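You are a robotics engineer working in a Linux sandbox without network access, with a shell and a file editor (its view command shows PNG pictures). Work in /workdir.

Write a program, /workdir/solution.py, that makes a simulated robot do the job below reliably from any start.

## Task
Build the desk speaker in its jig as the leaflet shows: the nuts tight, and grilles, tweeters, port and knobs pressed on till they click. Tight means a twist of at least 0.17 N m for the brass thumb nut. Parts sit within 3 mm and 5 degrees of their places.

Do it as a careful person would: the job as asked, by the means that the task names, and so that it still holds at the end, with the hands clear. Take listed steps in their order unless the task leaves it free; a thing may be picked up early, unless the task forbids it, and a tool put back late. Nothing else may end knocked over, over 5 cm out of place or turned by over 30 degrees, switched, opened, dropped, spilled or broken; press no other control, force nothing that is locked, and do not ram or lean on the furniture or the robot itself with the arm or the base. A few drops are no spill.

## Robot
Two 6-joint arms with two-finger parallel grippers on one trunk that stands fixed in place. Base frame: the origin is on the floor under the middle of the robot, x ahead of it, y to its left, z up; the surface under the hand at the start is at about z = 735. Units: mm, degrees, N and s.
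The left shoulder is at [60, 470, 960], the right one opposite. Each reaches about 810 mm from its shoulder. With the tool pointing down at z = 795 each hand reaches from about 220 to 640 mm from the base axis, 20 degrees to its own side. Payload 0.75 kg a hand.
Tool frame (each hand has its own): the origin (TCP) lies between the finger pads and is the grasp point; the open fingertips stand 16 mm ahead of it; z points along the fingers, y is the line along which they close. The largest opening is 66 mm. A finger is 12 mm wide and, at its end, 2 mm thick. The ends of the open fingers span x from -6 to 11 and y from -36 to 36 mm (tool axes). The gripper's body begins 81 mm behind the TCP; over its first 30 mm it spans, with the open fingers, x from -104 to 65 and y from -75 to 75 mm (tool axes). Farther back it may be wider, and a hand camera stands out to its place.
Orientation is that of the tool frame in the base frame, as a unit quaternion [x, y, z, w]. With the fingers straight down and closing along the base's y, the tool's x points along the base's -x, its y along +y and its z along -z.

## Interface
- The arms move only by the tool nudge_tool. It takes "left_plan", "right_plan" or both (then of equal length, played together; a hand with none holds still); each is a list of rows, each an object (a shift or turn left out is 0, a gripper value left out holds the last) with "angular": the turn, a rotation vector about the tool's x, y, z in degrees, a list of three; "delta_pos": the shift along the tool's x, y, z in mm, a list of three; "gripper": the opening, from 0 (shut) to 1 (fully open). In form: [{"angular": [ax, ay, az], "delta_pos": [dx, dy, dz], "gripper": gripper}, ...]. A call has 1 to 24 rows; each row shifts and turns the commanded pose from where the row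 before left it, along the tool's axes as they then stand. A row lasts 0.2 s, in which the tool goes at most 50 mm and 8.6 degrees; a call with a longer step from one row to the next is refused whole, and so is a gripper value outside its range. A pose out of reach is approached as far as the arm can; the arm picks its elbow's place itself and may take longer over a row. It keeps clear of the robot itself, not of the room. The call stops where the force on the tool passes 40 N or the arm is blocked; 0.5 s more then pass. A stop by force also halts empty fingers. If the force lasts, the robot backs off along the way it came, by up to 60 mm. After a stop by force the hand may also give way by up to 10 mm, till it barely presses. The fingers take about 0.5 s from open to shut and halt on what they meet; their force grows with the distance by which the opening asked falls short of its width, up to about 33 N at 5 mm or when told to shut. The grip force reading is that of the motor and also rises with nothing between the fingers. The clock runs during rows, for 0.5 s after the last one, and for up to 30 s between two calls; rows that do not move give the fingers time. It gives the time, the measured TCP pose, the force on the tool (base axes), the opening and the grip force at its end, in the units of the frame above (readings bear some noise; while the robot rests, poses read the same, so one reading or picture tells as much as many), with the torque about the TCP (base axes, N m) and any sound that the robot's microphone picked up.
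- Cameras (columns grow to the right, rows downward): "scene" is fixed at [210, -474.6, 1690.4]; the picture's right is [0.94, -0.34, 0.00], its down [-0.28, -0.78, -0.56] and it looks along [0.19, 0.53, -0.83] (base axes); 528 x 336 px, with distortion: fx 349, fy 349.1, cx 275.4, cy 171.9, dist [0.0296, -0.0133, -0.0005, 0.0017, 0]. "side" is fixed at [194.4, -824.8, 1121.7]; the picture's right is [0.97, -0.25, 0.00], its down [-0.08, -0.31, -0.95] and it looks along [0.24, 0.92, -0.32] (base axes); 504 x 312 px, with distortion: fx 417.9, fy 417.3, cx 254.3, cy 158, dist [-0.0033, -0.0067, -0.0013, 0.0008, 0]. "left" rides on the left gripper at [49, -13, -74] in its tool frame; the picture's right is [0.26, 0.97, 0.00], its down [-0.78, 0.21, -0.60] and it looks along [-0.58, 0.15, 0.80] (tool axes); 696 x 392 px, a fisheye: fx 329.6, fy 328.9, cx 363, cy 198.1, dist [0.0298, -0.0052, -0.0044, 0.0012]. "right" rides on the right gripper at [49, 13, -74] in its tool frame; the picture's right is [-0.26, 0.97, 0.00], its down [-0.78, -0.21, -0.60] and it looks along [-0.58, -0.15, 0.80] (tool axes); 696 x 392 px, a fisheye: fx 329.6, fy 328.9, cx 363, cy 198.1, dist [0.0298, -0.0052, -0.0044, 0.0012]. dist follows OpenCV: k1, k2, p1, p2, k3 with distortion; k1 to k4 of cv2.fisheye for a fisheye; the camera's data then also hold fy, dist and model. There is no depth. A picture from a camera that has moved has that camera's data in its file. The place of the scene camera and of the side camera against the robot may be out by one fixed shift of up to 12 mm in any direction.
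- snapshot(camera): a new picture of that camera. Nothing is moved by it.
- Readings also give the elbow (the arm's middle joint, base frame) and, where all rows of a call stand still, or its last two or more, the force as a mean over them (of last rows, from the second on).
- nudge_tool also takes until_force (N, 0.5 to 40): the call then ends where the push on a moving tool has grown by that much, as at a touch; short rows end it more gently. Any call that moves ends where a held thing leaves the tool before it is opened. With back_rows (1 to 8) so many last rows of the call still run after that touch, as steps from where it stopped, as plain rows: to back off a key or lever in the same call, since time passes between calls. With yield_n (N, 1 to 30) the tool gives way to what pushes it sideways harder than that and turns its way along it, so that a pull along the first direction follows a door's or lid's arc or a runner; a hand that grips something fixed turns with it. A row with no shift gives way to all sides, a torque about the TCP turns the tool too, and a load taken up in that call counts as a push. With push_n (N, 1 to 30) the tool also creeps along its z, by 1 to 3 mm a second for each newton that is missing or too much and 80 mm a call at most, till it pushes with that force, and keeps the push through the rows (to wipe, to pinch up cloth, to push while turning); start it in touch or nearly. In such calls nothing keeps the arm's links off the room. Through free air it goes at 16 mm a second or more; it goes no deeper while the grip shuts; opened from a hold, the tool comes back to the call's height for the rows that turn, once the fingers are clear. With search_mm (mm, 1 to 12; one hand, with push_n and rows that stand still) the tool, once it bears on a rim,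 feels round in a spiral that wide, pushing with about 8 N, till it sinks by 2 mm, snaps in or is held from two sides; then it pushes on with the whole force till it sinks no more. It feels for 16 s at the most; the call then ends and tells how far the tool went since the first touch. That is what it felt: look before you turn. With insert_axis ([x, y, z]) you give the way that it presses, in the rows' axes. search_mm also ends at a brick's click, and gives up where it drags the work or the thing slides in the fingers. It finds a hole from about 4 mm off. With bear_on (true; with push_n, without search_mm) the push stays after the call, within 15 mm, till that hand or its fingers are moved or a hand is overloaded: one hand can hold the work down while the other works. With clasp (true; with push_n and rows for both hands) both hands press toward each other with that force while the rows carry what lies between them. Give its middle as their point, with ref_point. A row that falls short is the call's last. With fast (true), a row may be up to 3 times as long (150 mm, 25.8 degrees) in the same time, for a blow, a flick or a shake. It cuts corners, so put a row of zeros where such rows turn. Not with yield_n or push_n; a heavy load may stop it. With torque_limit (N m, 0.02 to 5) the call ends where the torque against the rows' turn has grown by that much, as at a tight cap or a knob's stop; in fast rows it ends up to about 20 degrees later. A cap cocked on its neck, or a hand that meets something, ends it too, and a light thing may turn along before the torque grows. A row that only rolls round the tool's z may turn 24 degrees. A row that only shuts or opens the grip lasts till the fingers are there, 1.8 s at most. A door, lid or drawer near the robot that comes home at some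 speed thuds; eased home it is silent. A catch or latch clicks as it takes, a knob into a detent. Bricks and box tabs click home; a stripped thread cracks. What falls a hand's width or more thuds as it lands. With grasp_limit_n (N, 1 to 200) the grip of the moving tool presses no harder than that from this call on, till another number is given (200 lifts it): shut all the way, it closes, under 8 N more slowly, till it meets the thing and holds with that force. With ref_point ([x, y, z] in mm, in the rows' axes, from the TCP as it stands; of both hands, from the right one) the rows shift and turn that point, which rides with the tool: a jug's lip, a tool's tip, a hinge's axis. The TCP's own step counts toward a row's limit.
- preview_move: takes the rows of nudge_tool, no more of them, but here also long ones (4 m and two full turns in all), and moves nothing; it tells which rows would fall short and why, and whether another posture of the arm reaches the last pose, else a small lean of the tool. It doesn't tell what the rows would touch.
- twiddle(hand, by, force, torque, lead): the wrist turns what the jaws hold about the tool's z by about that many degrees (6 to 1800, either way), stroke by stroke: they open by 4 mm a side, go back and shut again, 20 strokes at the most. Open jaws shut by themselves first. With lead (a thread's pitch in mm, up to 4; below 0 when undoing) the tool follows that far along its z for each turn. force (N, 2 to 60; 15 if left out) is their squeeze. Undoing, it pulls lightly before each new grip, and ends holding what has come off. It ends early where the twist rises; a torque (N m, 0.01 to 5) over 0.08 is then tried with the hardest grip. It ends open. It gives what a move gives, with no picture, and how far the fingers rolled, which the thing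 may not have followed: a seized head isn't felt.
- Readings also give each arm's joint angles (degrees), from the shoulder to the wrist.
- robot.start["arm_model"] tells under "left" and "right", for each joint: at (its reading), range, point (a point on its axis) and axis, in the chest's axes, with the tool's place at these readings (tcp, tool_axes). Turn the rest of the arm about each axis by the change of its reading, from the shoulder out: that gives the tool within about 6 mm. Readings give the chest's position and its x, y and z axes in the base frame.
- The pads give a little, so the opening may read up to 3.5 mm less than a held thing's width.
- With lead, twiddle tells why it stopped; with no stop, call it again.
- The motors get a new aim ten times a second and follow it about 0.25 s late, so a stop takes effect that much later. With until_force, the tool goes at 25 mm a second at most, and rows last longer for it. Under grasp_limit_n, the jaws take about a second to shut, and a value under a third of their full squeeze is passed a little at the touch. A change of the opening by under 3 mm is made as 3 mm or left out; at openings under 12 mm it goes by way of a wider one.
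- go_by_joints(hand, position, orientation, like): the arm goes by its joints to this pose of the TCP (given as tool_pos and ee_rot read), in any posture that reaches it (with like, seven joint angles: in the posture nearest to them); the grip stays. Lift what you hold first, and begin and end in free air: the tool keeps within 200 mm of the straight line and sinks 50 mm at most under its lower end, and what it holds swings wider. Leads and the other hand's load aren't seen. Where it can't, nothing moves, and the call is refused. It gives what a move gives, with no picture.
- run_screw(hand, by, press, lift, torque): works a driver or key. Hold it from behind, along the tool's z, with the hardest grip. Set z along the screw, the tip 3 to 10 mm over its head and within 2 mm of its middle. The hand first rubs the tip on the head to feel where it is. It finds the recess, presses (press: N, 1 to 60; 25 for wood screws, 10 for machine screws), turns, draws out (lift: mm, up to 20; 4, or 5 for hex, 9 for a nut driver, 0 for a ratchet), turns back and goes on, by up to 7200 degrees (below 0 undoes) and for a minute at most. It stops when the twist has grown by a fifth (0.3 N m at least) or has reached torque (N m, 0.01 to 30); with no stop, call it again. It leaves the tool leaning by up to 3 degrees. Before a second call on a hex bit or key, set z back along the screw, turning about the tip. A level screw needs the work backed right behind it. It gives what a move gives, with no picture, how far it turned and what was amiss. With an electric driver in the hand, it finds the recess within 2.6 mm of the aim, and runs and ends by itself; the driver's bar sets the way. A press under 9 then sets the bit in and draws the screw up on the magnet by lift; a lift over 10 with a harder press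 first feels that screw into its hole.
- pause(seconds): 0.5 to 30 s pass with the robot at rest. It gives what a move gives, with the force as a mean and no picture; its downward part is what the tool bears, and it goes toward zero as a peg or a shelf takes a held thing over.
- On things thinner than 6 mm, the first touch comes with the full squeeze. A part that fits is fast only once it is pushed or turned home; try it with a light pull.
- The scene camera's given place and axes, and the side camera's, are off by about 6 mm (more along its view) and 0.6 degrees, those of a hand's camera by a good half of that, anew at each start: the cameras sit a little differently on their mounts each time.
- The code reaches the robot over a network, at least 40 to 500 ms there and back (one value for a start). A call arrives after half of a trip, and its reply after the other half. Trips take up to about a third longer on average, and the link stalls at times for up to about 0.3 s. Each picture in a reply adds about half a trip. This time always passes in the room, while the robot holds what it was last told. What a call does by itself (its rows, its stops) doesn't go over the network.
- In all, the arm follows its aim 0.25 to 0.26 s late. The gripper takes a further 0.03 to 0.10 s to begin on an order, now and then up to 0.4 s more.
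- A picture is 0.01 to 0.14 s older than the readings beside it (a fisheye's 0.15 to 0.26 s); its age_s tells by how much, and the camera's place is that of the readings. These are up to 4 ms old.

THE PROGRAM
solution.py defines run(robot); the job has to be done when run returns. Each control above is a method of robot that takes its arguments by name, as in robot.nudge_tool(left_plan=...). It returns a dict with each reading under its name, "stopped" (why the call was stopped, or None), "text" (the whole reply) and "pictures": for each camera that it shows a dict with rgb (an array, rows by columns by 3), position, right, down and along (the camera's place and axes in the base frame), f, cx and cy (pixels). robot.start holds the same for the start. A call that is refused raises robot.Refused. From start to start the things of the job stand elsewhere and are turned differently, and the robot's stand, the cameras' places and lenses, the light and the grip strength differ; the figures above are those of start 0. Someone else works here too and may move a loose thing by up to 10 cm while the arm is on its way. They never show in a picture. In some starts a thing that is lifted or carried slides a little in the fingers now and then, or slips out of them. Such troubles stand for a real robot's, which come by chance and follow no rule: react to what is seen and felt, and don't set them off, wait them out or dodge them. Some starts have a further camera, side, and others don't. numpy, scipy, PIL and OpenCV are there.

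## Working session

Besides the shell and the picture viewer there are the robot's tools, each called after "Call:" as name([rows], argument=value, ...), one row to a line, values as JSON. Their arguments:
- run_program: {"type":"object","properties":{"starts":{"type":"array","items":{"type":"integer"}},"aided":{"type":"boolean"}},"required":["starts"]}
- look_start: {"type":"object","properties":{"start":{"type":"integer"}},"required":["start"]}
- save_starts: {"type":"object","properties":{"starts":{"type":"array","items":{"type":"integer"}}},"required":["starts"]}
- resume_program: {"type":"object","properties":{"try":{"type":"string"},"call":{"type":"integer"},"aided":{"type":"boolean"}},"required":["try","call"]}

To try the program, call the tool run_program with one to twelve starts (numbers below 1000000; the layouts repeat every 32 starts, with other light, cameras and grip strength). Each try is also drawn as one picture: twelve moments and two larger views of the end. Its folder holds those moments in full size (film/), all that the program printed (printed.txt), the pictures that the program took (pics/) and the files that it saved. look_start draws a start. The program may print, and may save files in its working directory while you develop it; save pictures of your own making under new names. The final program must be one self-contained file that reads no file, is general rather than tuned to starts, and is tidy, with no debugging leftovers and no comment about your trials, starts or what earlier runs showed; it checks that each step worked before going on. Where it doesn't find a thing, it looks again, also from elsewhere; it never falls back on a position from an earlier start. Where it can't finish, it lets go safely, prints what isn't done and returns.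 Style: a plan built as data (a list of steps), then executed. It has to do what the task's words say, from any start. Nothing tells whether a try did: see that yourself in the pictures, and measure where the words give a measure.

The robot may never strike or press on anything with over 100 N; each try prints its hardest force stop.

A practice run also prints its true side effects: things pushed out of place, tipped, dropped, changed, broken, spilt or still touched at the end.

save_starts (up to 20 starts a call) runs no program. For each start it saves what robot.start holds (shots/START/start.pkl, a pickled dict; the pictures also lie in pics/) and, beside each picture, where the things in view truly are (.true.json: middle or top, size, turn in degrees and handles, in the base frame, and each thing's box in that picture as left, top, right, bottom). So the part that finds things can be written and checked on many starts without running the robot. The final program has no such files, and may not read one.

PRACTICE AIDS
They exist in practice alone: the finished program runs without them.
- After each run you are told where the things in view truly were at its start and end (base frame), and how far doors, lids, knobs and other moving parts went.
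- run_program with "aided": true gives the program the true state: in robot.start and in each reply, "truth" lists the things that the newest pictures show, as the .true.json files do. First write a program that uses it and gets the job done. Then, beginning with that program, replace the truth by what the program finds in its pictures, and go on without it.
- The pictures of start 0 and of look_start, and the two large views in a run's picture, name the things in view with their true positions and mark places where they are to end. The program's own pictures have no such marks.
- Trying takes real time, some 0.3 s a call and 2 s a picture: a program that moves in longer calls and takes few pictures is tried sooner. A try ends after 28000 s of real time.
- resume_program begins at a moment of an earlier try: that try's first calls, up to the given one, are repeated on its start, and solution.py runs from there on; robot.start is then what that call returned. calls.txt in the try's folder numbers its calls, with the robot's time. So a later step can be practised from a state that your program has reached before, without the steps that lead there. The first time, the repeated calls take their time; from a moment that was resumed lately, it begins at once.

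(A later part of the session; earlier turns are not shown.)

View /workdir/tmp/a.png

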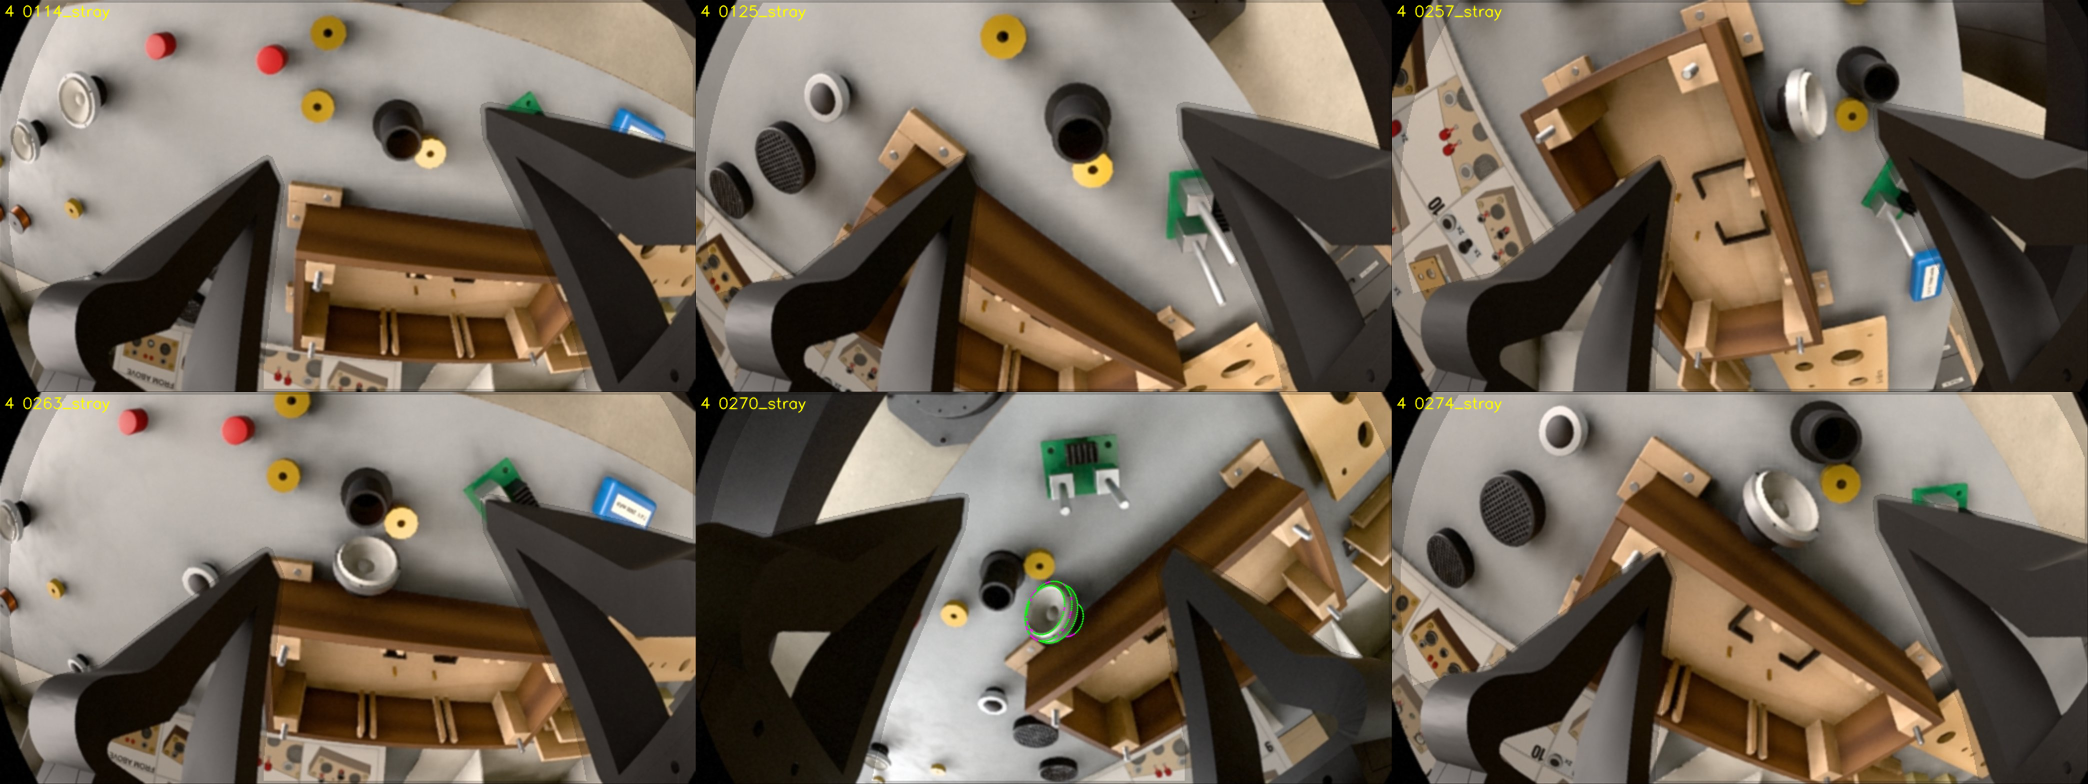

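```bash
cd /workdir; cat src/f_find.py src/d_models.py; grep -n "def find_stray" -A48 src/h_bench.py
```

```text
# ---------------------------------------------------------------------------------------------
# Finding parts in a picture
# ---------------------------------------------------------------------------------------------

class Plan:
    """A picture redrawn from above for one height, with the direction of its edges."""

    def __init__(self, view, z, region, step):
        (x0, x1), (y0, y1) = region
        self.origin, self.step = np.array([x0, y0]), step
        columns, rows = int((x1 - x0) / step / 8) + 1, int((y1 - y0) / step / 8) + 1
        x, y = np.meshgrid(x0 + step * (8 * np.arange(columns) + 3.5), y0 + step * (8 * np.arange(rows) + 3.5))
        pixels = view.project(np.dstack([x, y, z + 0 * x])).astype(np.float32)
        pixels = cv2.resize(pixels, (8 * columns, 8 * rows), interpolation=cv2.INTER_LINEAR)
        self.image = cv2.GaussianBlur(cv2.remap(view.image, pixels, None, cv2.INTER_LINEAR), (0, 0), 0.7)
        self.shown = cv2.erode(cv2.remap(view.free, pixels, None, cv2.INTER_NEAREST), np.ones((3, 3)))
        dx, dy = (cv2.Sobel(self.image, cv2.CV_32F, a, 1 - a) / 8 for a in (1, 0))
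        xx, xy, yy = (dx * dx).sum(2), (dx * dy).sum(2), (dy * dy).sum(2)
        faint = np.square(0.018 * (np.linalg.norm(self.image, axis=2) + 60))
        self.field = [part * self.shown / (xx + yy + faint) for part in (xx - yy, 2 * xy)]

    def outline_scores(self, size, yaw):
        """How well an outline of this size and turn matches the edges about each place."""
        if len(size) == 1:
            normal = np.linspace(0, 2 * np.pi, 90, False)
            points = size[0] / 2 * np.c_[np.cos(normal), np.sin(normal)]
        else:
            a, b = (np.arange(-length / 2 + 1, length / 2, 1.0) for length in size)
            points = np.vstack([np.c_[a, 0 * a + s * size[1] / 2] for s in SIGNS]
                               + [np.c_[0 * b + s * size[0] / 2, b] for s in SIGNS]) @ rot_z(yaw)[:2, :2].T
            normal = np.radians(yaw + np.r_[np.full(2 * len(a), 90), np.zeros(2 * len(b))])
        cells = np.rint(points / self.step).astype(int)
        half = np.abs(cells).max()
        total = 0
        for field, weights in zip(self.field, (np.cos(2 * normal), np.sin(2 * normal))):
            kernel = np.zeros((2 * half + 1, 2 * half + 1), np.float32)
            np.add.at(kernel, (cells[:, 1] + half, cells[:, 0] + half), weights / len(points))
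            total = total + cv2.filter2D(field, -1, kernel, borderType=cv2.BORDER_CONSTANT)
        return total


def colour_gap(seen, expected):
    """How unlike two colours are: hue counts for much, brightness for little."""
    a, b = np.log(seen + 25), np.log(expected + 25)
    light = (a - b).mean(-1)
    hue = np.linalg.norm(a - b - light[..., None], axis=-1)
    vivid = np.linalg.norm(b - b.mean(-1, keepdims=True), axis=-1)
    return np.hypot(hue / (0.22 + 0.55 * vivid), light / 0.9)


def white_balance(view):
    """The gains that make the table look grey."""
    colours = view.image[::4, ::4][view.free[::4, ::4] > 0]
    dull = colours[(np.ptp(colours, axis=1) < 0.16 * colours.max(1)) & (colours.mean(1) > 70)]
    return np.array(GREY) / np.median(dull, 0) if len(dull) > 200 else np.ones(3)


def likeness(view, shape, T, others=()):
    """The share of the shape's pixels in sight that have its colours, and the share in sight."""
    ends = np.array([shape.low, shape.high])
    corners = view.project(apply(T, [(x, y, z) for x in ends[:, 0] for y in ends[:, 1] for z in ends[:, 2]]))
    pixels = np.dstack(np.meshgrid(*np.linspace(corners.min(0), corners.max(0), 28).T)).reshape(-1, 2)
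    rays = view.rays(pixels)
    whole = np.isfinite(shape.cast(apply(inv(T), view.eye), rays @ T[:3, :3])[0])
    _, colours, which = cast_scene([(shape, T), *others], view.eye, rays)
    shown = (which == 0) & view.shows(pixels)
    if shown.sum() < 5:
        return 0.0, 0.0
    gaps = colour_gap(view.sample(pixels[shown]) * view.gains, colours[shown])
    return float(np.mean(1 / (1 + gaps ** 4))), shown.sum() / whole.sum()


def candidates(view, kind, region, foot=TABLE, yaws=None, most=6, free=lambda T: True):
    """Places where the picture shows the outline and the colour of a kind of part."""
    step = 3.0 if kind.radius > 100 else 1.5
    plan = Plan(view, foot + kind.level, region, step)
    inner = max(3, int(0.6 * min(kind.size) / step))
    fitting = colour_gap(cv2.blur(plan.image, (inner, inner)) * view.gains, kind.colour) < 1.6
    if not (fitting & (plan.shown > 0)).any():
        return []
    if yaws is None:
        yaws = [0] if kind.round else np.arange(0, 180, max(3, 300 / kind.radius))
    scores = np.array([plan.outline_scores(kind.size, yaw) for yaw in yaws])
    best = scores.max(0) * fitting
    apart = 2 * int(max(8, min(kind.size) / 3) / step) + 1
    peaks = np.argwhere((best == cv2.dilate(best, np.ones((apart, apart)))) & (best > 0.2))
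    found = [(best[v, u], upright(*(plan.origin + step * np.array([u, v])), foot, yaws[scores[:, v, u].argmax()]))
             for v, u in peaks[np.argsort(-best[tuple(peaks.T)])[:8 * most]]]
    return [(score, T) for score, T in found if free(T)][:most]


def odd_places(view, kind, region, foot, known, most=4):
    """Places of a part's size with edges that the known things do not account for."""
    plan = Plan(view, foot + kind.radius / 2, region, 1.5)
    cells = np.dstack(np.meshgrid(*(np.arange(0, count, 2) for count in plan.shown.shape[::-1])))
    points = np.dstack([plan.origin + plan.step * cells, np.full(cells.shape[:2], foot + kind.radius / 2)])
    covered = cast_scene(known, view.eye, unit(points.reshape(-1, 3) - view.eye))[2].reshape(cells.shape[:2]) >= 0
    busy = np.hypot(*plan.field)[::2, ::2] * (cv2.dilate(covered.astype(np.uint8), np.ones((3, 3))) == 0)
    busy = cv2.GaussianBlur(busy, (0, 0), kind.radius / 4)
    peaks = (busy == cv2.dilate(busy, np.ones((7, 7)))) & (busy > 0.08)
    return [pose((*point[:2], foot)) for point in points[peaks][np.argsort(-busy[peaks])[:most]]]

# ---------------------------------------------------------------------------------------------
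# The kit. Each part's origin is the middle of its underside, its axes are the cabinet's when fitted
# ---------------------------------------------------------------------------------------------

GREY, PLY, WALNUT, SHADOW = (165, 165, 162), (235, 190, 130), (125, 85, 55), (45, 35, 25)
BLACK, BRASS, SILVER, WHITE = (35, 33, 32), (215, 165, 45), (215, 215, 215), (235, 232, 222)
RED, GREEN, BLUE, FOAM = (200, 25, 28), (20, 125, 55), (15, 100, 200), (215, 200, 105)
STEEL, DOME = (150, 155, 147), (70, 68, 68)

CABINET_FOOT = TABLE - 0.7
FLOOR, RIM, FACE, STUD_TOP, SHAFT_TOP = 8.8, 69.7, 78.7, 87.0, 89.8
END_WALL = 135.5
SIGNS = (1, -1)
STUDS = [(-50, 120), (50, 120), (-50, -120), (50, -120)]


def cabinet_solids():
    solids = [box((-61, 61), (-131, 131), (0, FLOOR), (200, 160, 110), False)]
    solids += [cylinder(x, y, (RIM, STUD_TOP), 5, SILVER) for x, y in STUDS]
    for s in SIGNS:
        solids += [box((s * 61, s * 70), (-140, 140), (0, RIM), WALNUT),
                   box((-61, 61), (s * 131, s * 140), (0, RIM), WALNUT),
                   box((s * 60.99, s * 61), (-131, 131), (FLOOR, FLOOR + 0.01), WALNUT),
                   box((-61, 61), (s * 130.99, s * 131), (FLOOR, FLOOR + 0.01), WALNUT),
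                   cylinder(16, s * 21, (FLOOR, 17.7), 4, (170, 115, 20)),
                   box((-48.2, -3.8), (s * 33.9, s * 36.7), (FLOOR, 16.3), BLACK),
                   box((-48.2, -45.4), (s * 14.4, s * 36.7), (FLOOR, 16.3), BLACK),
                   box((-6.6, -3.8), (s * 14.4, s * 36.7), (FLOOR, 16.3), BLACK)]
        for u in SIGNS:
            solids += [box((u * 39.3, u * 61), (s * 109.3, s * 131), (FLOOR, RIM), PLY)]
            solids += [box((u * 55.1, u * 61), (s * 42 + k * 3.4, s * 42 + k * 8.5), (FLOOR, 66.9), PLY)
                       for k in SIGNS]
    return solids


def baffle_solids(z=0.0):
    holes = [(-26, 0, 28)] + [(x, y, 6.3) for x, y in STUDS]
    for s in SIGNS:
        holes += [(-18, s * 78, 42), (38, s * 78, 24), (39, s * 16, 9)]
    return [box((-70, 70), (-140, 140), (z, z + 9), (245, 195, 125))] + [
        spot(x, y, z + 9, diameter, SHADOW) for x, y, diameter in holes]


def closed_cabinet_solids():
    return [box((-70, 70), (-140, 140), (0, RIM), WALNUT), *baffle_solids(RIM),
            *[cylinder(x, y, (FACE, STUD_TOP), 5, SILVER) for x, y in STUDS],
            *[cylinder(39, s * 16, (FACE, SHAFT_TOP - 1), 6, STEEL) for s in SIGNS]]


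def amplifier_solids():
    solids = [box(span(0, 44.4), span(0, 56.8), (0, 1.6), GREEN), box((-19.1, -5.1), span(0, 21.6), (1.6, 20.5), BLACK)]
    for s in SIGNS:
        solids += [box(span(8, 17.3), span(s * 16, 15.3), (1.6, 24.55), (60, 130, 85), False),
                   box(span(8, 17.3), span(s * 16, 15.3), (24.55, 24.6), WHITE),
                   cylinder(8, s * 16, (24.6, 78.5), 6, STEEL), spot(8, s * 16, 80.5, 4.2, WHITE),
                   spot(-15, s * 21, 1.6, 4.3, (75, 85, 72))]
    return solids


def pad_shape(width):
    return Cushion(78, width, 28, FOAM)


FULL_SQUEEZE, LIGHT_SQUEEZE = 200, 6
OUTWARD_PITCHES = (0, 8, 16, 20, 24, 28, 32, 40)
PITCHES = OUTWARD_PITCHES + (-10, -20, -30)
TOPPLED_PITCHES = (-38, -30, -20, -10, 0, 12, 24, 34, 44)


class Grip:
    """Where the fingertips go on a part, how the hand may be turned there, and what counts against it."""

    def __init__(self, point, width, yaws=(0,), pitches=PITCHES, cost=0.0):
        self.point, self.width, self.cost = np.array(point, float), width, cost
        self.turns = list(product(yaws, pitches))

    def tool(self, yaw, pitch):
        """The tool's pose in the part's axes, with the fingertips' lowest corner at the grip's height."""
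        R = pointing(yaw, pitch)
        return pose(self.point + TIP_HALF_WIDTH * abs(R[2, 0]) * UP - R @ TIP, R)


class Kind:
    """A sort of part.

    outline: the height and size of its plainest rim. period: the least turn that leaves it the same.
    foot: the height that it lies at in the kit. crisp: whether its edges tell how far away it is.
    rim: the opening at which the fingertips bear on its rim, to press it home."""

    def __init__(self, name, shape, outline, colour, period, grips,
                 foot=TABLE, weight=0.3, squeeze=FULL_SQUEEZE, crisp=True, rim=None):
        self.name, self.shape, self.colour = name, shape, np.array(colour, float)
        self.level, self.size, self.period, self.grips = outline[0], outline[1:], period, grips
        self.foot, self.weight, self.squeeze, self.crisp, self.rim = foot, weight, squeeze, crisp, rim
        self.round = len(self.size) == 1
        self.height = self.shape.high[2]
        self.radius = self.size[0] / 2 if self.round else float(np.hypot(*self.shape.high[:2]))
        self.middle, self.tilt = self.height / 2 * UP, 0


class ToppledKind(Kind):
    """A round part as it lies on its side or on its top. The fingers take it across its widest rim, or by its ends."""

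    def __init__(self, kind, tilt):
        shape, width, grips = Toppled(kind.shape, tilt), kind.size[0], []
        pinch = apply(shape.P, (kind.grips[0].point + kind.level * UP) / 2)
        for yaw, pitch in product((0, 180), TOPPLED_PITCHES):
            R = pointing(yaw, pitch)
            point = pinch + R @ (TIP - PINCH) - TIP_HALF_WIDTH * abs(R[2, 0]) * UP
            grips.append(Grip((*point[:2], max(point[2], 1.5)), width, (yaw,), (pitch,)))
        if 80 < tilt < 100:
            grips.append(Grip((0, 0, width / 2 - 5), 2 * shape.high[0], (90, -90)))
        size, period = ((width,), 15) if tilt == 180 else (2 * shape.high[:2], 360)
        super().__init__(f"toppled {kind.name}", shape, (pinch[2], *size), kind.colour, period, grips)
        self.tilt = tilt


def round_kind(name, solids, level, diameter, colour, grip_height, plain=False, **more):
    return Kind(name, Shape(solids, 1.5, plain), (level, diameter), colour, 15, [Grip((0, 0, grip_height), diameter)], **more)


CABINET = Kind("cabinet", Shape(cabinet_solids()), (RIM, 140, 280), (150, 110, 70), 180, [])
CLOSED_CABINET = Shape(closed_cabinet_solids())
# One finger goes into the port's hole, and the more it slants, the farther forward.
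BAFFLE = Kind("baffle", Shape(baffle_solids()), (9, 140, 280), PLY, 360,
              [Grip((-53.8, s * pitch / 6, pitch / 20 - 1), 32.5, (s * 90,), (pitch,), 0.4 * max(0, pitch - 28))
               for s in SIGNS for pitch in (0, 8, 16, 24, 28, 32, 36)], foot=TABLE + 20, weight=2.0)
# By one of its shafts the amplifier can be held from any side on which the other is out of the fingers' way.
SHAFT_GRIPS = [Grip(rot_z(yaw) @ (3, 0, 0) + (8, s * 16, 63), 6, (yaw,), (26, 30, 34, 38, 42, 46), 8.0)
               for s in SIGNS for yaw in range(-90 * s - 105, -90 * s + 106, 15)]
AMPLIFIER = Kind("amplifier", Shape(amplifier_solids(), 2.0, plain=True), (1.6, 44.4, 56.8), (70, 125, 85), 360,
                 [Grip((8, 0, 12), 47.4, (0, 180)), Grip((4, 0, 17), 47.4, (0, 180), cost=0.8),
                  Grip((8, 0, 62), 38, (0, 180), cost=3.5), *SHAFT_GRIPS])
BATTERY = Kind("battery", Shape([box(span(0, 34.7), span(0, 63.2), (1, 18.3), BLUE),
                                 box(span(0, 16.4), span(0, 50.8), (18.3, 18.6), WHITE)], 2.0),
               (17, 37, 66), (100, 150, 210), 180,
               [Grip((0, y, z), 37, (90,), cost=0.03 * abs(y) + 0.2 * (z - 9))
                for y in (0, 10, -10, 20, -20, 26, -26) for z in (9, 12)], weight=0.9)
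# Held off its middle, a divider's near end shows to the camera.
DIVIDER = Kind("divider", Shape([box(span(0, 120), span(0, 5.35), (0, 60), PLY)], 2.0, plain=True),
               (60, 120.8, 6), PLY, 180,
               [Grip((-30, 0, z), 6, pitches=OUTWARD_PITCHES, cost=0.1 * (z - 35)) for z in (35, 43)],
               foot=TABLE + 5, crisp=False)
PAD = Kind("pad", pad_shape(45.5), (28, 78, 46), FOAM, 180,
           [Grip((x, 0, z), 44, pitches=[pitch for pitch in PITCHES if abs(x - 0.85 * pitch) <= 22],
                 cost=0.02 * abs(x) + 0.4 * (z - 18)) for x in (0, 7, -7, 14, -14) for z in (18, 21)],
           weight=0.0, squeeze=LIGHT_SQUEEZE, crisp=False)
NUT = round_kind("nut", [cylinder(0, 0, (0, 3), 10, BRASS, False), cylinder(0, 0, (3, 12.2), 24.5, BRASS),
                         spot(0, 0, 12.2, 6, (130, 100, 30))], 12.2, 24.5, BRASS, 3.0, plain=True, squeeze=LIGHT_SQUEEZE)
DRIVER = round_kind("driver", [cylinder(0, 0, (0, 11), 32, BLACK), cylinder(0, 0, (11, 16), 33, BLACK, False),
                               cylinder(0, 0, (16, 21.6), 38, BLACK, False), cylinder(0, 0, (21.6, 29.1), 51.6, SILVER),
                               spot(0, 0, 32.1, 42, SILVER)], 29.1, 51.6, SILVER, 22.0, plain=True)
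GRILLE = round_kind("grille", [cylinder(0, 0, (0, 14.2), 58, (45, 45, 45))], 14.2, 58, (60, 60, 60), 5.0, rim=50)
TWEETER = round_kind("tweeter", [cylinder(0, 0, (0, 10.5), 23, BLACK), cylinder(0, 0, (10.5, 19), 32.3, SILVER),
                                 spot(0, 0, 19, 21.4, DOME), cylinder(0, 0, (19, 24), 8, DOME, False)],
                     19, 32.3, (130, 130, 130), 11.5, rim=27)
PORT = round_kind("port", [cylinder(0, 0, (0, 35.4), 27.4, BLACK), cylinder(0, 0, (35.4, 42.1), 39, (50, 48, 46)),
                           spot(0, 0, 42.1, 26.9, (12, 12, 12))], 42.1, 39, BLACK, 35.5, rim=31)
KNOB = round_kind("knob", [cylinder(0, 0, (0, 15.5), 20.2, RED)], 15.5, 20.2, RED, 5.0, rim=8)

RACK_SLOTS = (22, -22)
RACK = Shape([box(span(0, 84), (y + s * 3.5, y + s * 13), (-5, 18), WALNUT, False) for s in SIGNS for y in RACK_SLOTS])
FULL_RACK = Kind("divider rack", Shape(RACK.solids + [box(span(0, 120.8), span(y, 6), (0, 60), PLY) for y in RACK_SLOTS]),
                 (60, 120.8, 50), (150, 115, 70), 180, [], foot=DIVIDER.foot)
REST = Shape([box(span(0, 96), span(0, 94), (-20, -0.1), PLY)])
JIG = Shape([box((u * 41, u * 86), (s * 105, s * 161), (0, 17), PLY) for u in SIGNS for s in SIGNS])

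# ---------------------------------------------------------------------------------------------
# The hand, in tool axes
# ---------------------------------------------------------------------------------------------

MIRROR = {"left": 1, "right": -1}
FULL_OPENING = 66.0
TIP = np.array([4.5, 0.0, 15.0])
TIP_HALF_WIDTH = 5.0
PINCH = TIP - 6 * UP
# Sections through a finger: z, its two ends along x, and its two faces outward of the opening.
FINGER = [(14.3, (-0.5, 9.5), (0.0, 1.8)), (-38.0, (-19.0, 20.1), (4.8, 22.9)),
          (-50.0, (-23.5, 28.0), (5.0, 36.0)), (-81.0, (-34.0, 30.0), (6.0, 38.0))]
# The undersides of the left hand's body, its far bracket and its camera: two ends as x and z, and the span along y.
HAND_FACES = [((-32, -81), (34, -81), (-75, 75)), ((-32, -105), (-104, -98), (-25, 25)),
              ((34, -86), (57, -69), (-30, 1)), ((57, -69), (76, -85), (-30, 1))]


def finger_pieces(width):
    """The corners of the convex pieces of both fingers."""
    return [np.array([(x, s * (width / 2 + y), z) for z, xs, ys in pair for x in xs for y in ys])
            for s in SIGNS for pair in zip(FINGER, FINGER[1:])]


class FingerOutline:
    """The dark outline of the open fingers, as a hand's own camera sees it."""

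    def __init__(self, width):
        (z0, x0, y0), (z1, x1, y1) = FINGER[:2]
        lines = [((x1[0], y1[0], z1), (x0[0], y0[0], z0), 18), ((x0[0], y0[0], z0), (x0[1], y0[0], z0), 4),
                 ((x0[1], y0[1] * 0.7, z0), (x1[1], y1[1], z1), 22)]
        rows = []
        for s in SIGNS:
            for start, end, count in lines:
                start, end = ((np.add(p, (0, width / 2, 0))) * (1, s, 1) for p in (start, end))
                along = np.linspace(0, 1, count + 2)[1:-1, None]
                rows.append(np.c_[start + along * (end - start), np.tile(-s * unit(end - start), (count, 1))])
        self.rows = np.vstack(rows)

    def seen(self, view, T, others=(), most=None):
        return self.rows, unit(np.ones((len(self.rows), 3)))


@cache
def hand_points(side, width):
    """Points spread over the fingers and over the underside of the hand's body."""
    points = []
    for (z0, xs0, ys0), (z1, xs1, ys1) in zip(FINGER, FINGER[1:]):
        for s in np.linspace(0, 1, int((z0 - z1) / 3.5)):
            xs, ys = np.add(xs0, s * np.subtract(xs1, xs0)), np.add(ys0, s * np.subtract(ys1, ys0))
            points += [(x, sign * (width / 2 + y), z0 + s * (z1 - z0))
                       for x in np.linspace(*xs, 5) for y in ys for sign in SIGNS]
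    for start, end, ys in HAND_FACES:
        points += [(x, MIRROR[side] * y, z) for x, z in np.linspace(start, end, 7)
                   for y in np.linspace(*ys, 5 + (ys[1] - ys[0]) // 12)]
    return np.array(points)
155:    def find_stray(self, view, kind, near, reach):
156-        """The part that the picture shows about a place, or None: on the table, on its stand, or in or on the cabinet."""
157-        things, found = self.things(), []
158-        region = np.clip(near[:2, None] + (-reach, reach), *np.hsplit(self.region(), 2))
159-        fixtures, inner = self.fixtures + [(JIG, self.cabinet)], CABINET_FOOT + (FACE if self.host is CLOSED_CABINET else FLOOR)
160-        for foot in {TABLE, kind.foot, inner}:
161-            known = things[foot == inner:] + fixtures * (foot == TABLE)
162-            seen = [(score, kind, T) for score, T in sightings(view, kind, region, things, foot, known)]
163-            for place in odd_places(view, kind, region, foot, known) if kind in TOPPLED else ():
164-                if covers(self.host, self.cabinet, place[:3, 3], 0) == (foot == inner):
165-                    seen += fallen_sightings(view, kind, place, things)
166-            found += [triple for triple in seen if foot != inner or covers(self.host, self.cabinet, triple[2][:3, 3], 0)]
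167-        trace("strays", [(round(score, 2), lying.tilt, T[:3, 3].round().tolist()) for score, lying, T in sorted(found, key=lambda triple: -triple[0])[:6]])
168-        score, lying, T = max(found, key=lambda triple: triple[0], default=(0, None, None))
169-        return Part(lying, levelled(T)) if score > KIT.get(kind, KIT[FULL_RACK])[1] else None
170-
171-    def add(self, kind, T):
172-        if kind is FULL_RACK:
173-            self.fixtures.append((RACK, T))
174-            self.parts += [Part(DIVIDER, T @ pose((0, y, 0))) for y in RACK_SLOTS]
175-        else:
176-            self.fixtures += [(REST, T)] if kind is BAFFLE else []
177-            self.parts.append(Part(kind, T))
178-
179-    def relief(self, *without):
180-        return Relief(self.things(*without) + self.fixtures + [(JIG, self.cabinet)], self.cabinet[0, 3] + STANDS_BEGIN)
181-
182-
183-class Relief:
184-    """A map of the heights of the things on the bench, as they are and grown by some margins."""
185-
186-    CORNER, CELLS = np.array([100, -800]), (750, 1600)
187-    MARGINS, PENALTIES = (0, 2, 5, 11), np.array([20.0, 3.0, 1.2, 0.5])
188-    DEEPEST = 8.0  # the hand is somewhat slimmer than its points
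189-
190-    def __init__(self, things, stands):
191-        self.stands = stands
192-        heights = np.full(self.CELLS[::-1], TABLE - 1, np.float32)
193-        tops = [(apply(T, size[5] * UP)[2], self._outline(kind, size, T))
194-                for shape, T in things for kind, size, _, _ in shape.solids]
195-        for top, outline in sorted(tops, key=lambda pair: pair[0]):
196-            cv2.fillConvexPoly(heights, np.rint(16 * (outline - self.CORNER)).astype(np.int32), float(top), shift=4)
197-        self.heights = np.array([cv2.dilate(heights, cv2.getStructuringElement(cv2.MORPH_ELLIPSE, (2 * m + 1,) * 2))
198-                                 for m in self.MARGINS])
199-
200-    @staticmethod
201-    def _outline(kind, size, T):
202-        if kind == "box":
203-            return apply(T, size[[[0, 1, 5], [3, 1, 5], [3, 4, 5], [0, 4, 5]]])[:, :2]
```

```bash
cd /workdir/tmp; for s in 7 17 23 26; do echo == $s; grep -E "^[0-9]+ [0-9]+s (strays|DROP)" ../runs/019_start$s/trace.txt | sed 's/np.float64//g; s/\.0//g' | awk '/DROP/{n=0} {n++; if(n<=5) print substr($0,1,130)}'; done; sed -n 1,154p ../src/h_bench.py
```

```text
== 7
18 34s DROP driver 1.85 right 0 70 [371.8 20 810]
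34 99s strays [((0.8), 0, [392, 18, 734]), ((0.35), 65, [392, 16, 734]), ((0.35), 65, [392, 16, 734]), ((0.34), 65, [392, 16, 735]
37 109s strays [((0.41), 0, [392, 20, 731]), ((0.2), 0, [375, -26, 735]), ((0.18), 65, [382, 23, 734]), ((0.16), 65, [383, 21, 734
40 115s strays [((0.86), 0, [392, 18, 734]), ((0.38), 65, [393, 12, 735]), ((0.37), 65, [392, 17, 734]), ((0.36), 65, [391, 17, 73
43 126s strays [((0.35), 0, [390, 19, 736]), ((0.28), 65, [398, 28, 736]), ((0.27), 65, [399, 35, 735]), ((0.24), 0, [373, -24, 73
183 534s DROP tweeter 2.13 right 0 70 [321.8 20 810]
189 549s DROP grille 1.85 right 0 70 [371.8 20 810]
206 587s strays [((0.61), 90, [233, 24, 735]), ((0.6), 90, [233, 24, 735]), ((0.38), 0, [399, 13, 735]), ((0.35), 90, [389, 12, 73
209 594s strays [((0.38), 90, [241, 79, 735]), ((0.36), 90, [241, 79, 735]), ((0.32), 90, [242, 74, 735]), ((0.32), 90, [242, 74, 
212 599s strays [((0.4), 90, [390, 2, 736]), ((0.39), 90, [390, 2, 736]), ((0.39), 180, [396, 20, 735]), ((0.36), 0, [396, 20, 735
215 607s strays [((0.41), 90, [391, 9, 735]), ((0.41), 90, [241, -8, 735]), ((0.41), 90, [241, -8, 735]), ((0.41), 90, [391, 9, 73
350 942s DROP port 2.14 right -10 55 [371.8 20 810]
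367 982s strays [((0.39), 81, [386, 8, 735]), ((0.31), 81, [389, 4, 735]), ((0.29), 81, [384, 14, 735]), ((0.29), 0, [389, 20, 735
370 991s strays [((0.34), 81, [403, 8, 735]), ((0.33), 81, [384, 12, 735]), ((0.27), 180, [386, 5, 735]), ((0.27), 81, [384, 11, 7
373 1000s strays [((0.74), 81, [285, 73, 734]), ((0.43), 81, [283, 71, 734]), ((0.36), 0, [421, 24, 743]), ((0.27), 81, [386, 21, 
== 17
18 31s DROP driver 1.79 right 0 70 [419.1 20 810]
34 94s strays [((0.67), 65, [425, 13, 737]), ((0.66), 65, [425, 13, 737]), ((0.66), 65, [425, 13, 736]), ((0.23), 65, [272, 29, 73
37 101s strays [((0.64), 65, [426, 11, 736]), ((0.63), 65, [426, 11, 736]), ((0.25), 0, [423, 9, 734]), ((0.23), 0, [423, 9, 734])
57 141s strays [((0.79), 0, [371, -198, 735]), ((0.24), 65, [277, -203, 734]), ((0.23), 0, [359, -212, 735]), ((0.22), 65, [439, -
60 150s strays [((0.81), 0, [371, -197, 735]), ((0.29), 180, [366, -263, 735]), ((0.28), 65, [365, -260, 735]), ((0.25), 65, [367,
60 150s DROP grille 1.99 right -10 55 [419.1 20 810]
76 182s strays [((0.78), 180, [430, 14, 740]), ((0.78), 0, [430, 14, 740]), ((0.39), 90, [432, 33, 736]), ((0.39), 90, [277, 36, 7
79 188s strays [((0.7), 180, [430, 13, 740]), ((0.63), 0, [430, 13, 741]), ((0.33), 90, [430, 18, 737]), ((0.33), 90, [430, 18, 73
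98 226s strays [((0.83), 0, [341, 103, 729]), ((0.83), 0, [341, 103, 729]), ((0.83), 180, [341, 103, 729]), ((0.28), 90, [337, 112
101 232s strays [((0.84), 0, [340, 101, 731]), ((0.83), 180, [340, 101, 731]), ((0.83), 0, [340, 101, 731]), ((0.29), 90, [336, 10
101 232s DROP knob 1.78 right 0 70 [419.1 20 810]
118 268s strays [((0.27), 90, [587, 134, 743]), ((0.26), 90, [590, 124, 743]), ((0.26), 90, [590, 124, 743]), ((0.25), 90, [587, 1
121 275s strays [((0.2), 90, [598, -15, 743]), ((0.18), 90, [597, -16, 743]), ((0.17), 90, [597, -16, 743]), ((0.17), 90, [598, -1
124 281s strays [((0.24), 90, [468, 87, 736]), ((0.23), 90, [469, 88, 736]), ((0.15), 90, [459, 81, 735]), ((0.14), 90, [459, 81, 
127 288s strays [((0.26), 90, [603, 128, 743]), ((0.26), 90, [603, 128, 743]), ((0.24), 90, [593, 125, 743]), ((0.24), 90, [593, 1
247 552s DROP tweeter 1.78 right 0 70 [419.1 20 810]
264 589s strays [((0.63), 180, [349, 13, 737]), ((0.48), 0, [350, 14, 735]), ((0.48), 0, [350, 14, 735]), ((0.35), 66, [347, 12, 7
267 597s strays [((0.58), 180, [351, 10, 738]), ((0.53), 0, [350, 10, 735]), ((0.51), 0, [350, 10, 735]), ((0.4), 66, [352, 8, 734
286 635s strays [((0.54), 66, [345, 208, 735]), ((0.52), 66, [345, 208, 735]), ((0.51), 66, [345, 208, 734]), ((0.32), 66, [328, 1
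289 641s strays [((0.48), 66, [346, 206, 734]), ((0.47), 66, [346, 206, 733]), ((0.47), 66, [346, 206, 733]), ((0.47), 66, [346, 2
312 690s DROP port 1.79 right 0 70 [419.1 20 810]
329 726s strays [((0.5), 81, [430, 42, 736]), ((0.49), 81, [430, 42, 736]), ((0.47), 81, [440, 44, 735]), ((0.31), 180, [421, 46, 
332 734s strays [((0.51), 81, [431, 41, 735]), ((0.51), 81, [431, 41, 736]), ((0.32), 0, [432, 54, 735]), ((0.29), 180, [424, 50, 
335 743s strays [((0.46), 81, [434, 38, 733]), ((0.46), 81, [434, 38, 733]), ((0.3), 81, [424, 46, 735]), ((0.24), 180, [430, 47, 
338 753s strays [((0.49), 81, [430, 42, 735]), ((0.3), 0, [442, 48, 734]), ((0.26), 81, [443, 43, 735]), ((0.26), 180, [421, 45, 7
== 23
18 32s DROP nut 2.10 left -10 55 [315.8 -60 810]
36 100s strays [((0.4), 0, [337, -61, 737]), ((0.4), 0, [337, -61, 737]), ((0.4), 90, [331, -60, 734]), ((0.37), 90, [331, -60, 73
39 107s strays [((0.61), 90, [492, 43, 744]), ((0.57), 90, [485, 37, 744]), ((0.53), 90, [481, 27, 743]), ((0.43), 90, [369, -46, 
43 119s strays [((0.16), 90, [441, 63, 743]), ((0.14), 0, [440, 69, 743]), ((0.12), 180, [440, 69, 743]), ((0.11), 90, [437, 69, 7
47 129s strays [((0.56), 0, [338, -61, 735]), ((0.56), 0, [338, -61, 735]), ((0.48), 180, [339, -61, 736]), ((0.4), 90, [371, -51,
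199 505s DROP grille 2.19 right 0 70 [290.8 -40 810]
205 518s DROP tweeter 1.99 right 0 70 [315.8 -60 810]
220 549s strays [((0.7), 180, [272, -65, 736]), ((0.58), 66, [271, -64, 735]), ((0.53), 66, [271, -64, 734]), ((0.47), 0, [273, -6
223 557s strays [((0.72), 180, [272, -65, 737]), ((0.51), 0, [272, -67, 735]), ((0.49), 0, [272, -67, 735]), ((0.21), 66, [269, -6
242 593s strays [((0.77), 66, [313, -133, 735]), ((0.77), 66, [313, -133, 735]), ((0.77), 66, [313, -133, 735]), ((0.76), 66, [313
245 599s strays [((0.73), 66, [313, -134, 735]), ((0.73), 66, [313, -134, 735]), ((0.71), 66, [313, -134, 735]), ((0.24), 66, [310
267 641s DROP knob 2.39 right -10 55 [315.8 -20 810]
281 670s strays [((0.26), 0, [335, -63, 735]), ((0.26), 0, [335, -63, 735]), ((0.26), 180, [335, -63, 735]), ((0.24), 180, [355, 1
284 677s strays [((0.44), 90, [490, 179, 744]), ((0.4), 90, [489, 177, 744]), ((0.32), 90, [494, 44, 743]), ((0.32), 90, [494, 44,
287 683s strays [((0.89), 0, [242, -11, 737]), ((0.87), 0, [242, -11, 737]), ((0.86), 180, [242, -11, 737]), ((0.33), 90, [370, -4
290 689s strays [((0.87), 180, [242, -11, 737]), ((0.87), 180, [242, -11, 737]), ((0.87), 0, [242, -11, 737]), ((0.87), 0, [242, -
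334 777s DROP port 2.31 right -10 55 [315.8 -20 810]
349 807s strays [((0.64), 81, [314, 17, 735]), ((0.25), 180, [316, 19, 735]), ((0.25), 0, [316, 18, 735]), ((0.24), 81, [311, 22, 
353 822s strays [((0.46), 81, [313, 20, 733]), ((0.46), 81, [313, 20, 733]), ((0.26), 180, [303, 27, 735]), ((0.24), 81, [314, 25,
357 834s strays [((0.1), 0, [321, 2, 735]), ((0.1), 81, [614, 3, 735]), ((08), 180, [626, 69, 737]), ((08), 81, [619, 28, 735]), (
360 844s strays [((0.57), 81, [313, 18, 735]), ((0.55), 81, [313, 18, 735]), ((0.26), 81, [313, 22, 735]), ((0.24), 81, [310, 19, 
== 26
18 33s DROP driver 1.68 right 0 70 [389.7 60 810]
35 101s strays [((0.36), 0, [430, 59, 736]), ((0.32), 65, [430, 55, 735]), ((0.29), 65, [430, 51, 734]), ((0.28), 65, [429, 56, 73
38 111s strays [((0.89), 0, [433, 59, 733]), ((0.4), 65, [439, 53, 734]), ((0.37), 65, [429, 53, 735]), ((0.35), 65, [428, 53, 734
41 121s strays [((0.36), 0, [430, 59, 735]), ((0.21), 65, [424, 52, 734]), ((0.2), 65, [427, 55, 735]), ((0.2), 65, [425, 54, 734]
44 126s strays [((0.51), 65, [441, 56, 735]), ((0.33), 0, [430, 54, 735]), ((0.31), 65, [407, 51, 735]), ((0.24), 65, [417, 59, 73
62 184s DROP grille 1.72 right 0 70 [339.7 60 810]
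79 227s strays [((0.74), 0, [308, 57, 730]), ((0.74), 0, [308, 57, 730]), ((0.65), 180, [308, 59, 736]), ((0.44), 90, [317, 58, 73
82 233s strays [((0.56), 0, [307, 59, 730]), ((0.19), 90, [281, 62, 736]), ((0.18), 90, [281, 62, 736]), ((0.17), 180, [271, 57, 7
82 233s DROP tweeter 1.83 right 0 70 [364.7 60 810]
100 278s strays [((0.43), 180, [395, 51, 734]), ((0.37), 66, [400, 47, 734]), ((0.36), 66, [400, 48, 735]), ((0.35), 66, [449, -35
103 286s strays [((0.43), 180, [394, 52, 735]), ((0.32), 180, [627, 234, 735]), ((0.31), 66, [450, 3, 735]), ((0.31), 66, [390, 47
106 295s strays [((0.59), 66, [398, 50, 735]), ((0.55), 66, [398, 50, 736]), ((0.54), 66, [398, 49, 736]), ((0.52), 66, [397, 48, 
109 302s strays [((0.55), 0, [393, 51, 738]), ((0.52), 180, [395, 49, 734]), ((0.34), 66, [398, 51, 735]), ((0.34), 66, [398, 48, 
109 302s DROP nut 1.85 left 0 70 [339.7 -60 810]
125 341s strays [((0.61), 0, [362, -63, 737]), ((0.15), 90, [447, -70, 735]), ((0.14), 90, [444, -70, 735]), ((0.14), 90, [454, -5
128 347s strays [((0.47), 0, [361, -63, 737]), ((0.47), 0, [361, -63, 737]), ((0.33), 180, [361, -63, 739]), ((0.17), 90, [351, -6
131 352s strays [((0.92), 0, [361, -62, 735]), ((0.92), 0, [361, -62, 735]), ((0.66), 180, [361, -62, 736]), ((0.41), 90, [589, -7
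134 359s strays [((0.45), 0, [361, -63, 737]), ((0.45), 0, [361, -63, 737]), ((0.31), 180, [361, -63, 738]), ((0.18), 90, [353, -6
195 527s DROP knob 1.87 right -10 55 [364.7 80 810]
212 566s strays [((0.15), 90, [446, -63, 736]), ((0.15), 90, [446, -63, 735]), ((0.14), 90, [448, 12, 735]), ((0.13), 90, [463, -5
215 572s strays [((0.34), 180, [591, 91, 743]), ((0.32), 180, [588, -6, 743]), ((0.29), 90, [585, 75, 743]), ((0.26), 90, [592, 23
218 579s strays [((0.24), 90, [397, 255, 735]), ((0.23), 90, [397, 255, 735]), ((0.15), 90, [391, 271, 736]), ((0.14), 90, [391, 2
221 586s strays [((0.15), 90, [447, 6, 735]), ((0.15), 90, [447, 6, 735]), ((0.13), 90, [448, 93, 735]), ((0.12), 90, [448, 94, 73
253 653s DROP port 2.36 right 8 70 [339.7 -120 810]
270 691s strays [((0.52), 81, [359, -105, 735]), ((0.41), 81, [436, 29, 735]), ((0.38), 81, [423, 40, 736]), ((0.38), 180, [357, -
273 700s strays [((0.56), 81, [359, -105, 736]), ((0.56), 81, [359, -105, 736]), ((0.44), 81, [359, -116, 735]), ((0.33), 81, [358
276 707s strays [((0.61), 81, [358, -103, 735]), ((0.37), 81, [351, -112, 735]), ((0.31), 81, [355, -106, 735]), ((0.3), 81, [352,
296 750s strays [((0.7), 81, [321, -137, 734]), ((0.7), 81, [321, -137, 734]), ((0.7), 81, [321, -137, 734]), ((0.4), 81, [520, -1

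# ---------------------------------------------------------------------------------------------
# The bench: what lies where
# ---------------------------------------------------------------------------------------------

CABINET_REGION = ((300, 700), (-250, 320))
KIT_REGION = ((-250, 170), (-545, 520))  # from the cabinet; another job's things lie beyond
STANDS_BEGIN, TRUNK_FRONT = 165.0, 185.0
# In the order in which they are looked for: how many the kit has, and the least quality of a sighting.
KIT = {BAFFLE: (1, 0.42), GRILLE: (2, 0.42), TWEETER: (2, 0.45), NUT: (4, 0.5), KNOB: (2, 0.45), BATTERY: (1, 0.3),
       PORT: (1, 0.52), DRIVER: (2, 0.45), AMPLIFIER: (1, 0.4), FULL_RACK: (1, 0.35), PAD: (2, 0.45)}
# The tilts at which the round parts may come to lie after a fall.
TOPPLED = {kind: [ToppledKind(kind, tilt) for tilt in (side, 180)]
           for kind, side in {NUT: 90, DRIVER: 65, GRILLE: 90, TWEETER: 66, PORT: 81, KNOB: 90}.items()}


class Part:
    def __init__(self, kind, T):
        self.kind, self.T, self.fitted = kind, T, False


def covers(shape, T, point, margin):
    """Whether a point lies within a margin of a shape's footprint."""
    local = apply(inv(T), point)[:2]
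    if not len(shape.boxes):
        return np.linalg.norm(local) < shape.high[0] + margin
    return bool(np.all((local > shape.low[:2] - margin) & (local < shape.high[:2] + margin)))


def quality(view, kind, fit, others):
    like, in_sight = likeness(view, kind.shape, fit.T, others)
    return fit.share * like * min(1.0, in_sight / 0.6)


def sightings(view, kind, region, others, foot=None, taken=()):
    """The poses at which a picture shows a part of this kind, each with its quality."""
    def free(T):
        return not any(covers(shape, U, T[:3, 3], 0.6 * min(kind.size) / 2) for shape, U in taken)

    found = []
    for _, T in candidates(view, kind, region, kind.foot if foot is None else foot, free=free):
        leeway = [5, 5, 1.5, 0.3, 0.3, 0.01 if kind.round else 6]
        fits = [view.search(kind.shape, U, leeway, None, 20, others) if kind.shape.plain
                else view.fit(kind.shape, U, leeway, None, others, (4, 3, 2))
                for U in (T @ upright(0, 0, 0, yaw) for yaw in range(0, kind.period, 90))]
        found.append(max(((quality(view, kind, fit, others), fit.T) for fit in fits), key=lambda pair: pair[0]))
    return found


def fallen_sightings(view, kind, place, others):
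    """How well a round part, standing or toppled, matches the picture about a place: triples of quality, kind and pose."""
    found = []
    for lying in (kind, *TOPPLED[kind]):
        starts = [place @ upright(0, 0, 0, yaw) for yaw in range(0, 1 if lying.round else 360, 15)]
        starts.sort(key=lambda T: -max([score for score, *_ in view.best_shifts(lying.shape, T, 16, others)], default=0))
        for T in starts[:4]:
            fit = view.search(lying.shape, T, [8, 8, 1.5, 0.3, 0.3, 0.01 if lying.round else 10], None, 16, others)
            found.append((quality(view, lying, fit, others), lying, fit.T))
    return found


def best_places(found, least, apart):
    """Joins the sightings of one thing. Those that several pictures agree on come first."""
    places = []
    for score, T in sorted(found, key=lambda pair: -pair[0]):
        twin = next((place for place in places if distance(place[1], T) < apart), None)
        if twin is not None:
            twin[0].append(score)
        elif score > least:
            places.append(([score], T))
    places.sort(key=lambda place: -place[0][0] - 0.3 * sum(place[0][1:2]))
    trace("places", [(np.round(scores[:3], 2).tolist(), T[:2, 3].round().tolist()) for scores, T in places])
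    return [T for _, T in places]


class Bench:
    def __init__(self, calibration):
        self.calibration, self.parts, self.fixtures, self.host = calibration, [], [], CABINET.shape
        self.awkward = []  # the tool's poses at which the step in hand has failed

    @property
    def cabinet(self):
        return self.calibration.cabinet()

    def loose(self, kind):
        return [part for part in self.parts if part.kind is kind and not part.fitted]

    def lacking(self):
        return [kind for kind, (count, _) in KIT.items()
                if len(self.loose(DIVIDER if kind is FULL_RACK else kind)) < count]

    def others(self, *without):
        """The parts as pairs of shape and pose."""
        return [(part.kind.shape, part.T) for part in self.parts if part not in without]

    def things(self, *without):
        return [(self.host, self.cabinet), *self.others(*without)]

    def mark_fitted(self, part, seat):
        """Once the baffle is on, it and what it covers count as the cabinet."""
        part.fitted, part.T = True, self.cabinet @ seat
        if part.kind is BAFFLE:
            self.host, self.parts = CLOSED_CABINET, [part for part in self.parts if not part.fitted]

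    def foreseen(self, part, plan):
        """The bench as it will be when a part's turn comes, if it is the last of its kind."""
        bench = Bench(self.calibration)
        bench.fixtures, bench.parts = self.fixtures, [Part(other.kind, other.T) for other in self.parts if other is not part]
        for step in plan:
            if bench.loose(step.kind):
                bench.mark_fitted(bench.loose(step.kind)[0], step.seat)
            elif step.kind is part.kind:
                break
        return bench

    def region(self):
        return np.array(KIT_REGION) + self.cabinet[:2, 3:]

    def find_cabinet(self, views):
        fits = [(view.search(CABINET.shape, T, [12, 12, 12, 4, 4, 4], view.eye, 16), view) for view in views
                for _, T in candidates(view, CABINET, CABINET_REGION, yaws=np.arange(-30, 31, 3), most=3)]
        fit, view = max(fits, key=lambda pair: pair[0].share * min(pair[0].count, 400), default=(Fit(None), None))
        trace("cabinet", fit.share, fit.count)
        if fit.share < 0.62 or fit.count < 200:
            return False
        self.calibration.x[24:] = *fit.T[:2, 3], yaw_of(fit.T)
        self.calibration.learn(view.side, view.q, inv(view.T) @ fit.T, fit.information)
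        return True

    def calibrate(self, views):
        """Learns the arms' errors from where the empty cabinet shows in the pictures."""
        for view in sorted(views, key=lambda view: np.linalg.norm(view.eye - self.cabinet[:3, 3])):
            view.recalibrate(self.calibration)
            fit = view.search(CABINET.shape, self.cabinet, [12, 12, 12, 4, 4, 4], view.eye, 50)
            trace("calibrate", view.side, fit.share, fit.count, twist_between(self.cabinet, fit.T, view.eye))
            if fit.share > 0.55 and fit.count > 100:
                self.calibration.learn(view.side, view.q, inv(view.T) @ fit.T, fit.information)

    def find_parts(self, views):
        """Adds the parts that are still lacking, as far as the pictures show them."""
        for view in views:
            view.recalibrate(self.calibration)
        for kind in self.lacking():
            least = KIT[kind][1]
            region, things = self.region(), self.things()
            if kind.foot > TABLE or kind is PAD:
                region[0, 1] -= 45
            found = [pair for view in views for pair in sightings(view, kind, region, things, taken=things + self.fixtures)]
            trace("kind", kind.name)
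            for T in best_places(found, least, max(14, 0.4 * min(kind.size))):
                if kind in self.lacking() and not any(
                        covers(kind.shape, part.T, T[:3, 3], 12) for part in self.loose(kind)):
                    self.add(kind, upright(*T[:2, 3], kind.foot, yaw_of(T)))
```

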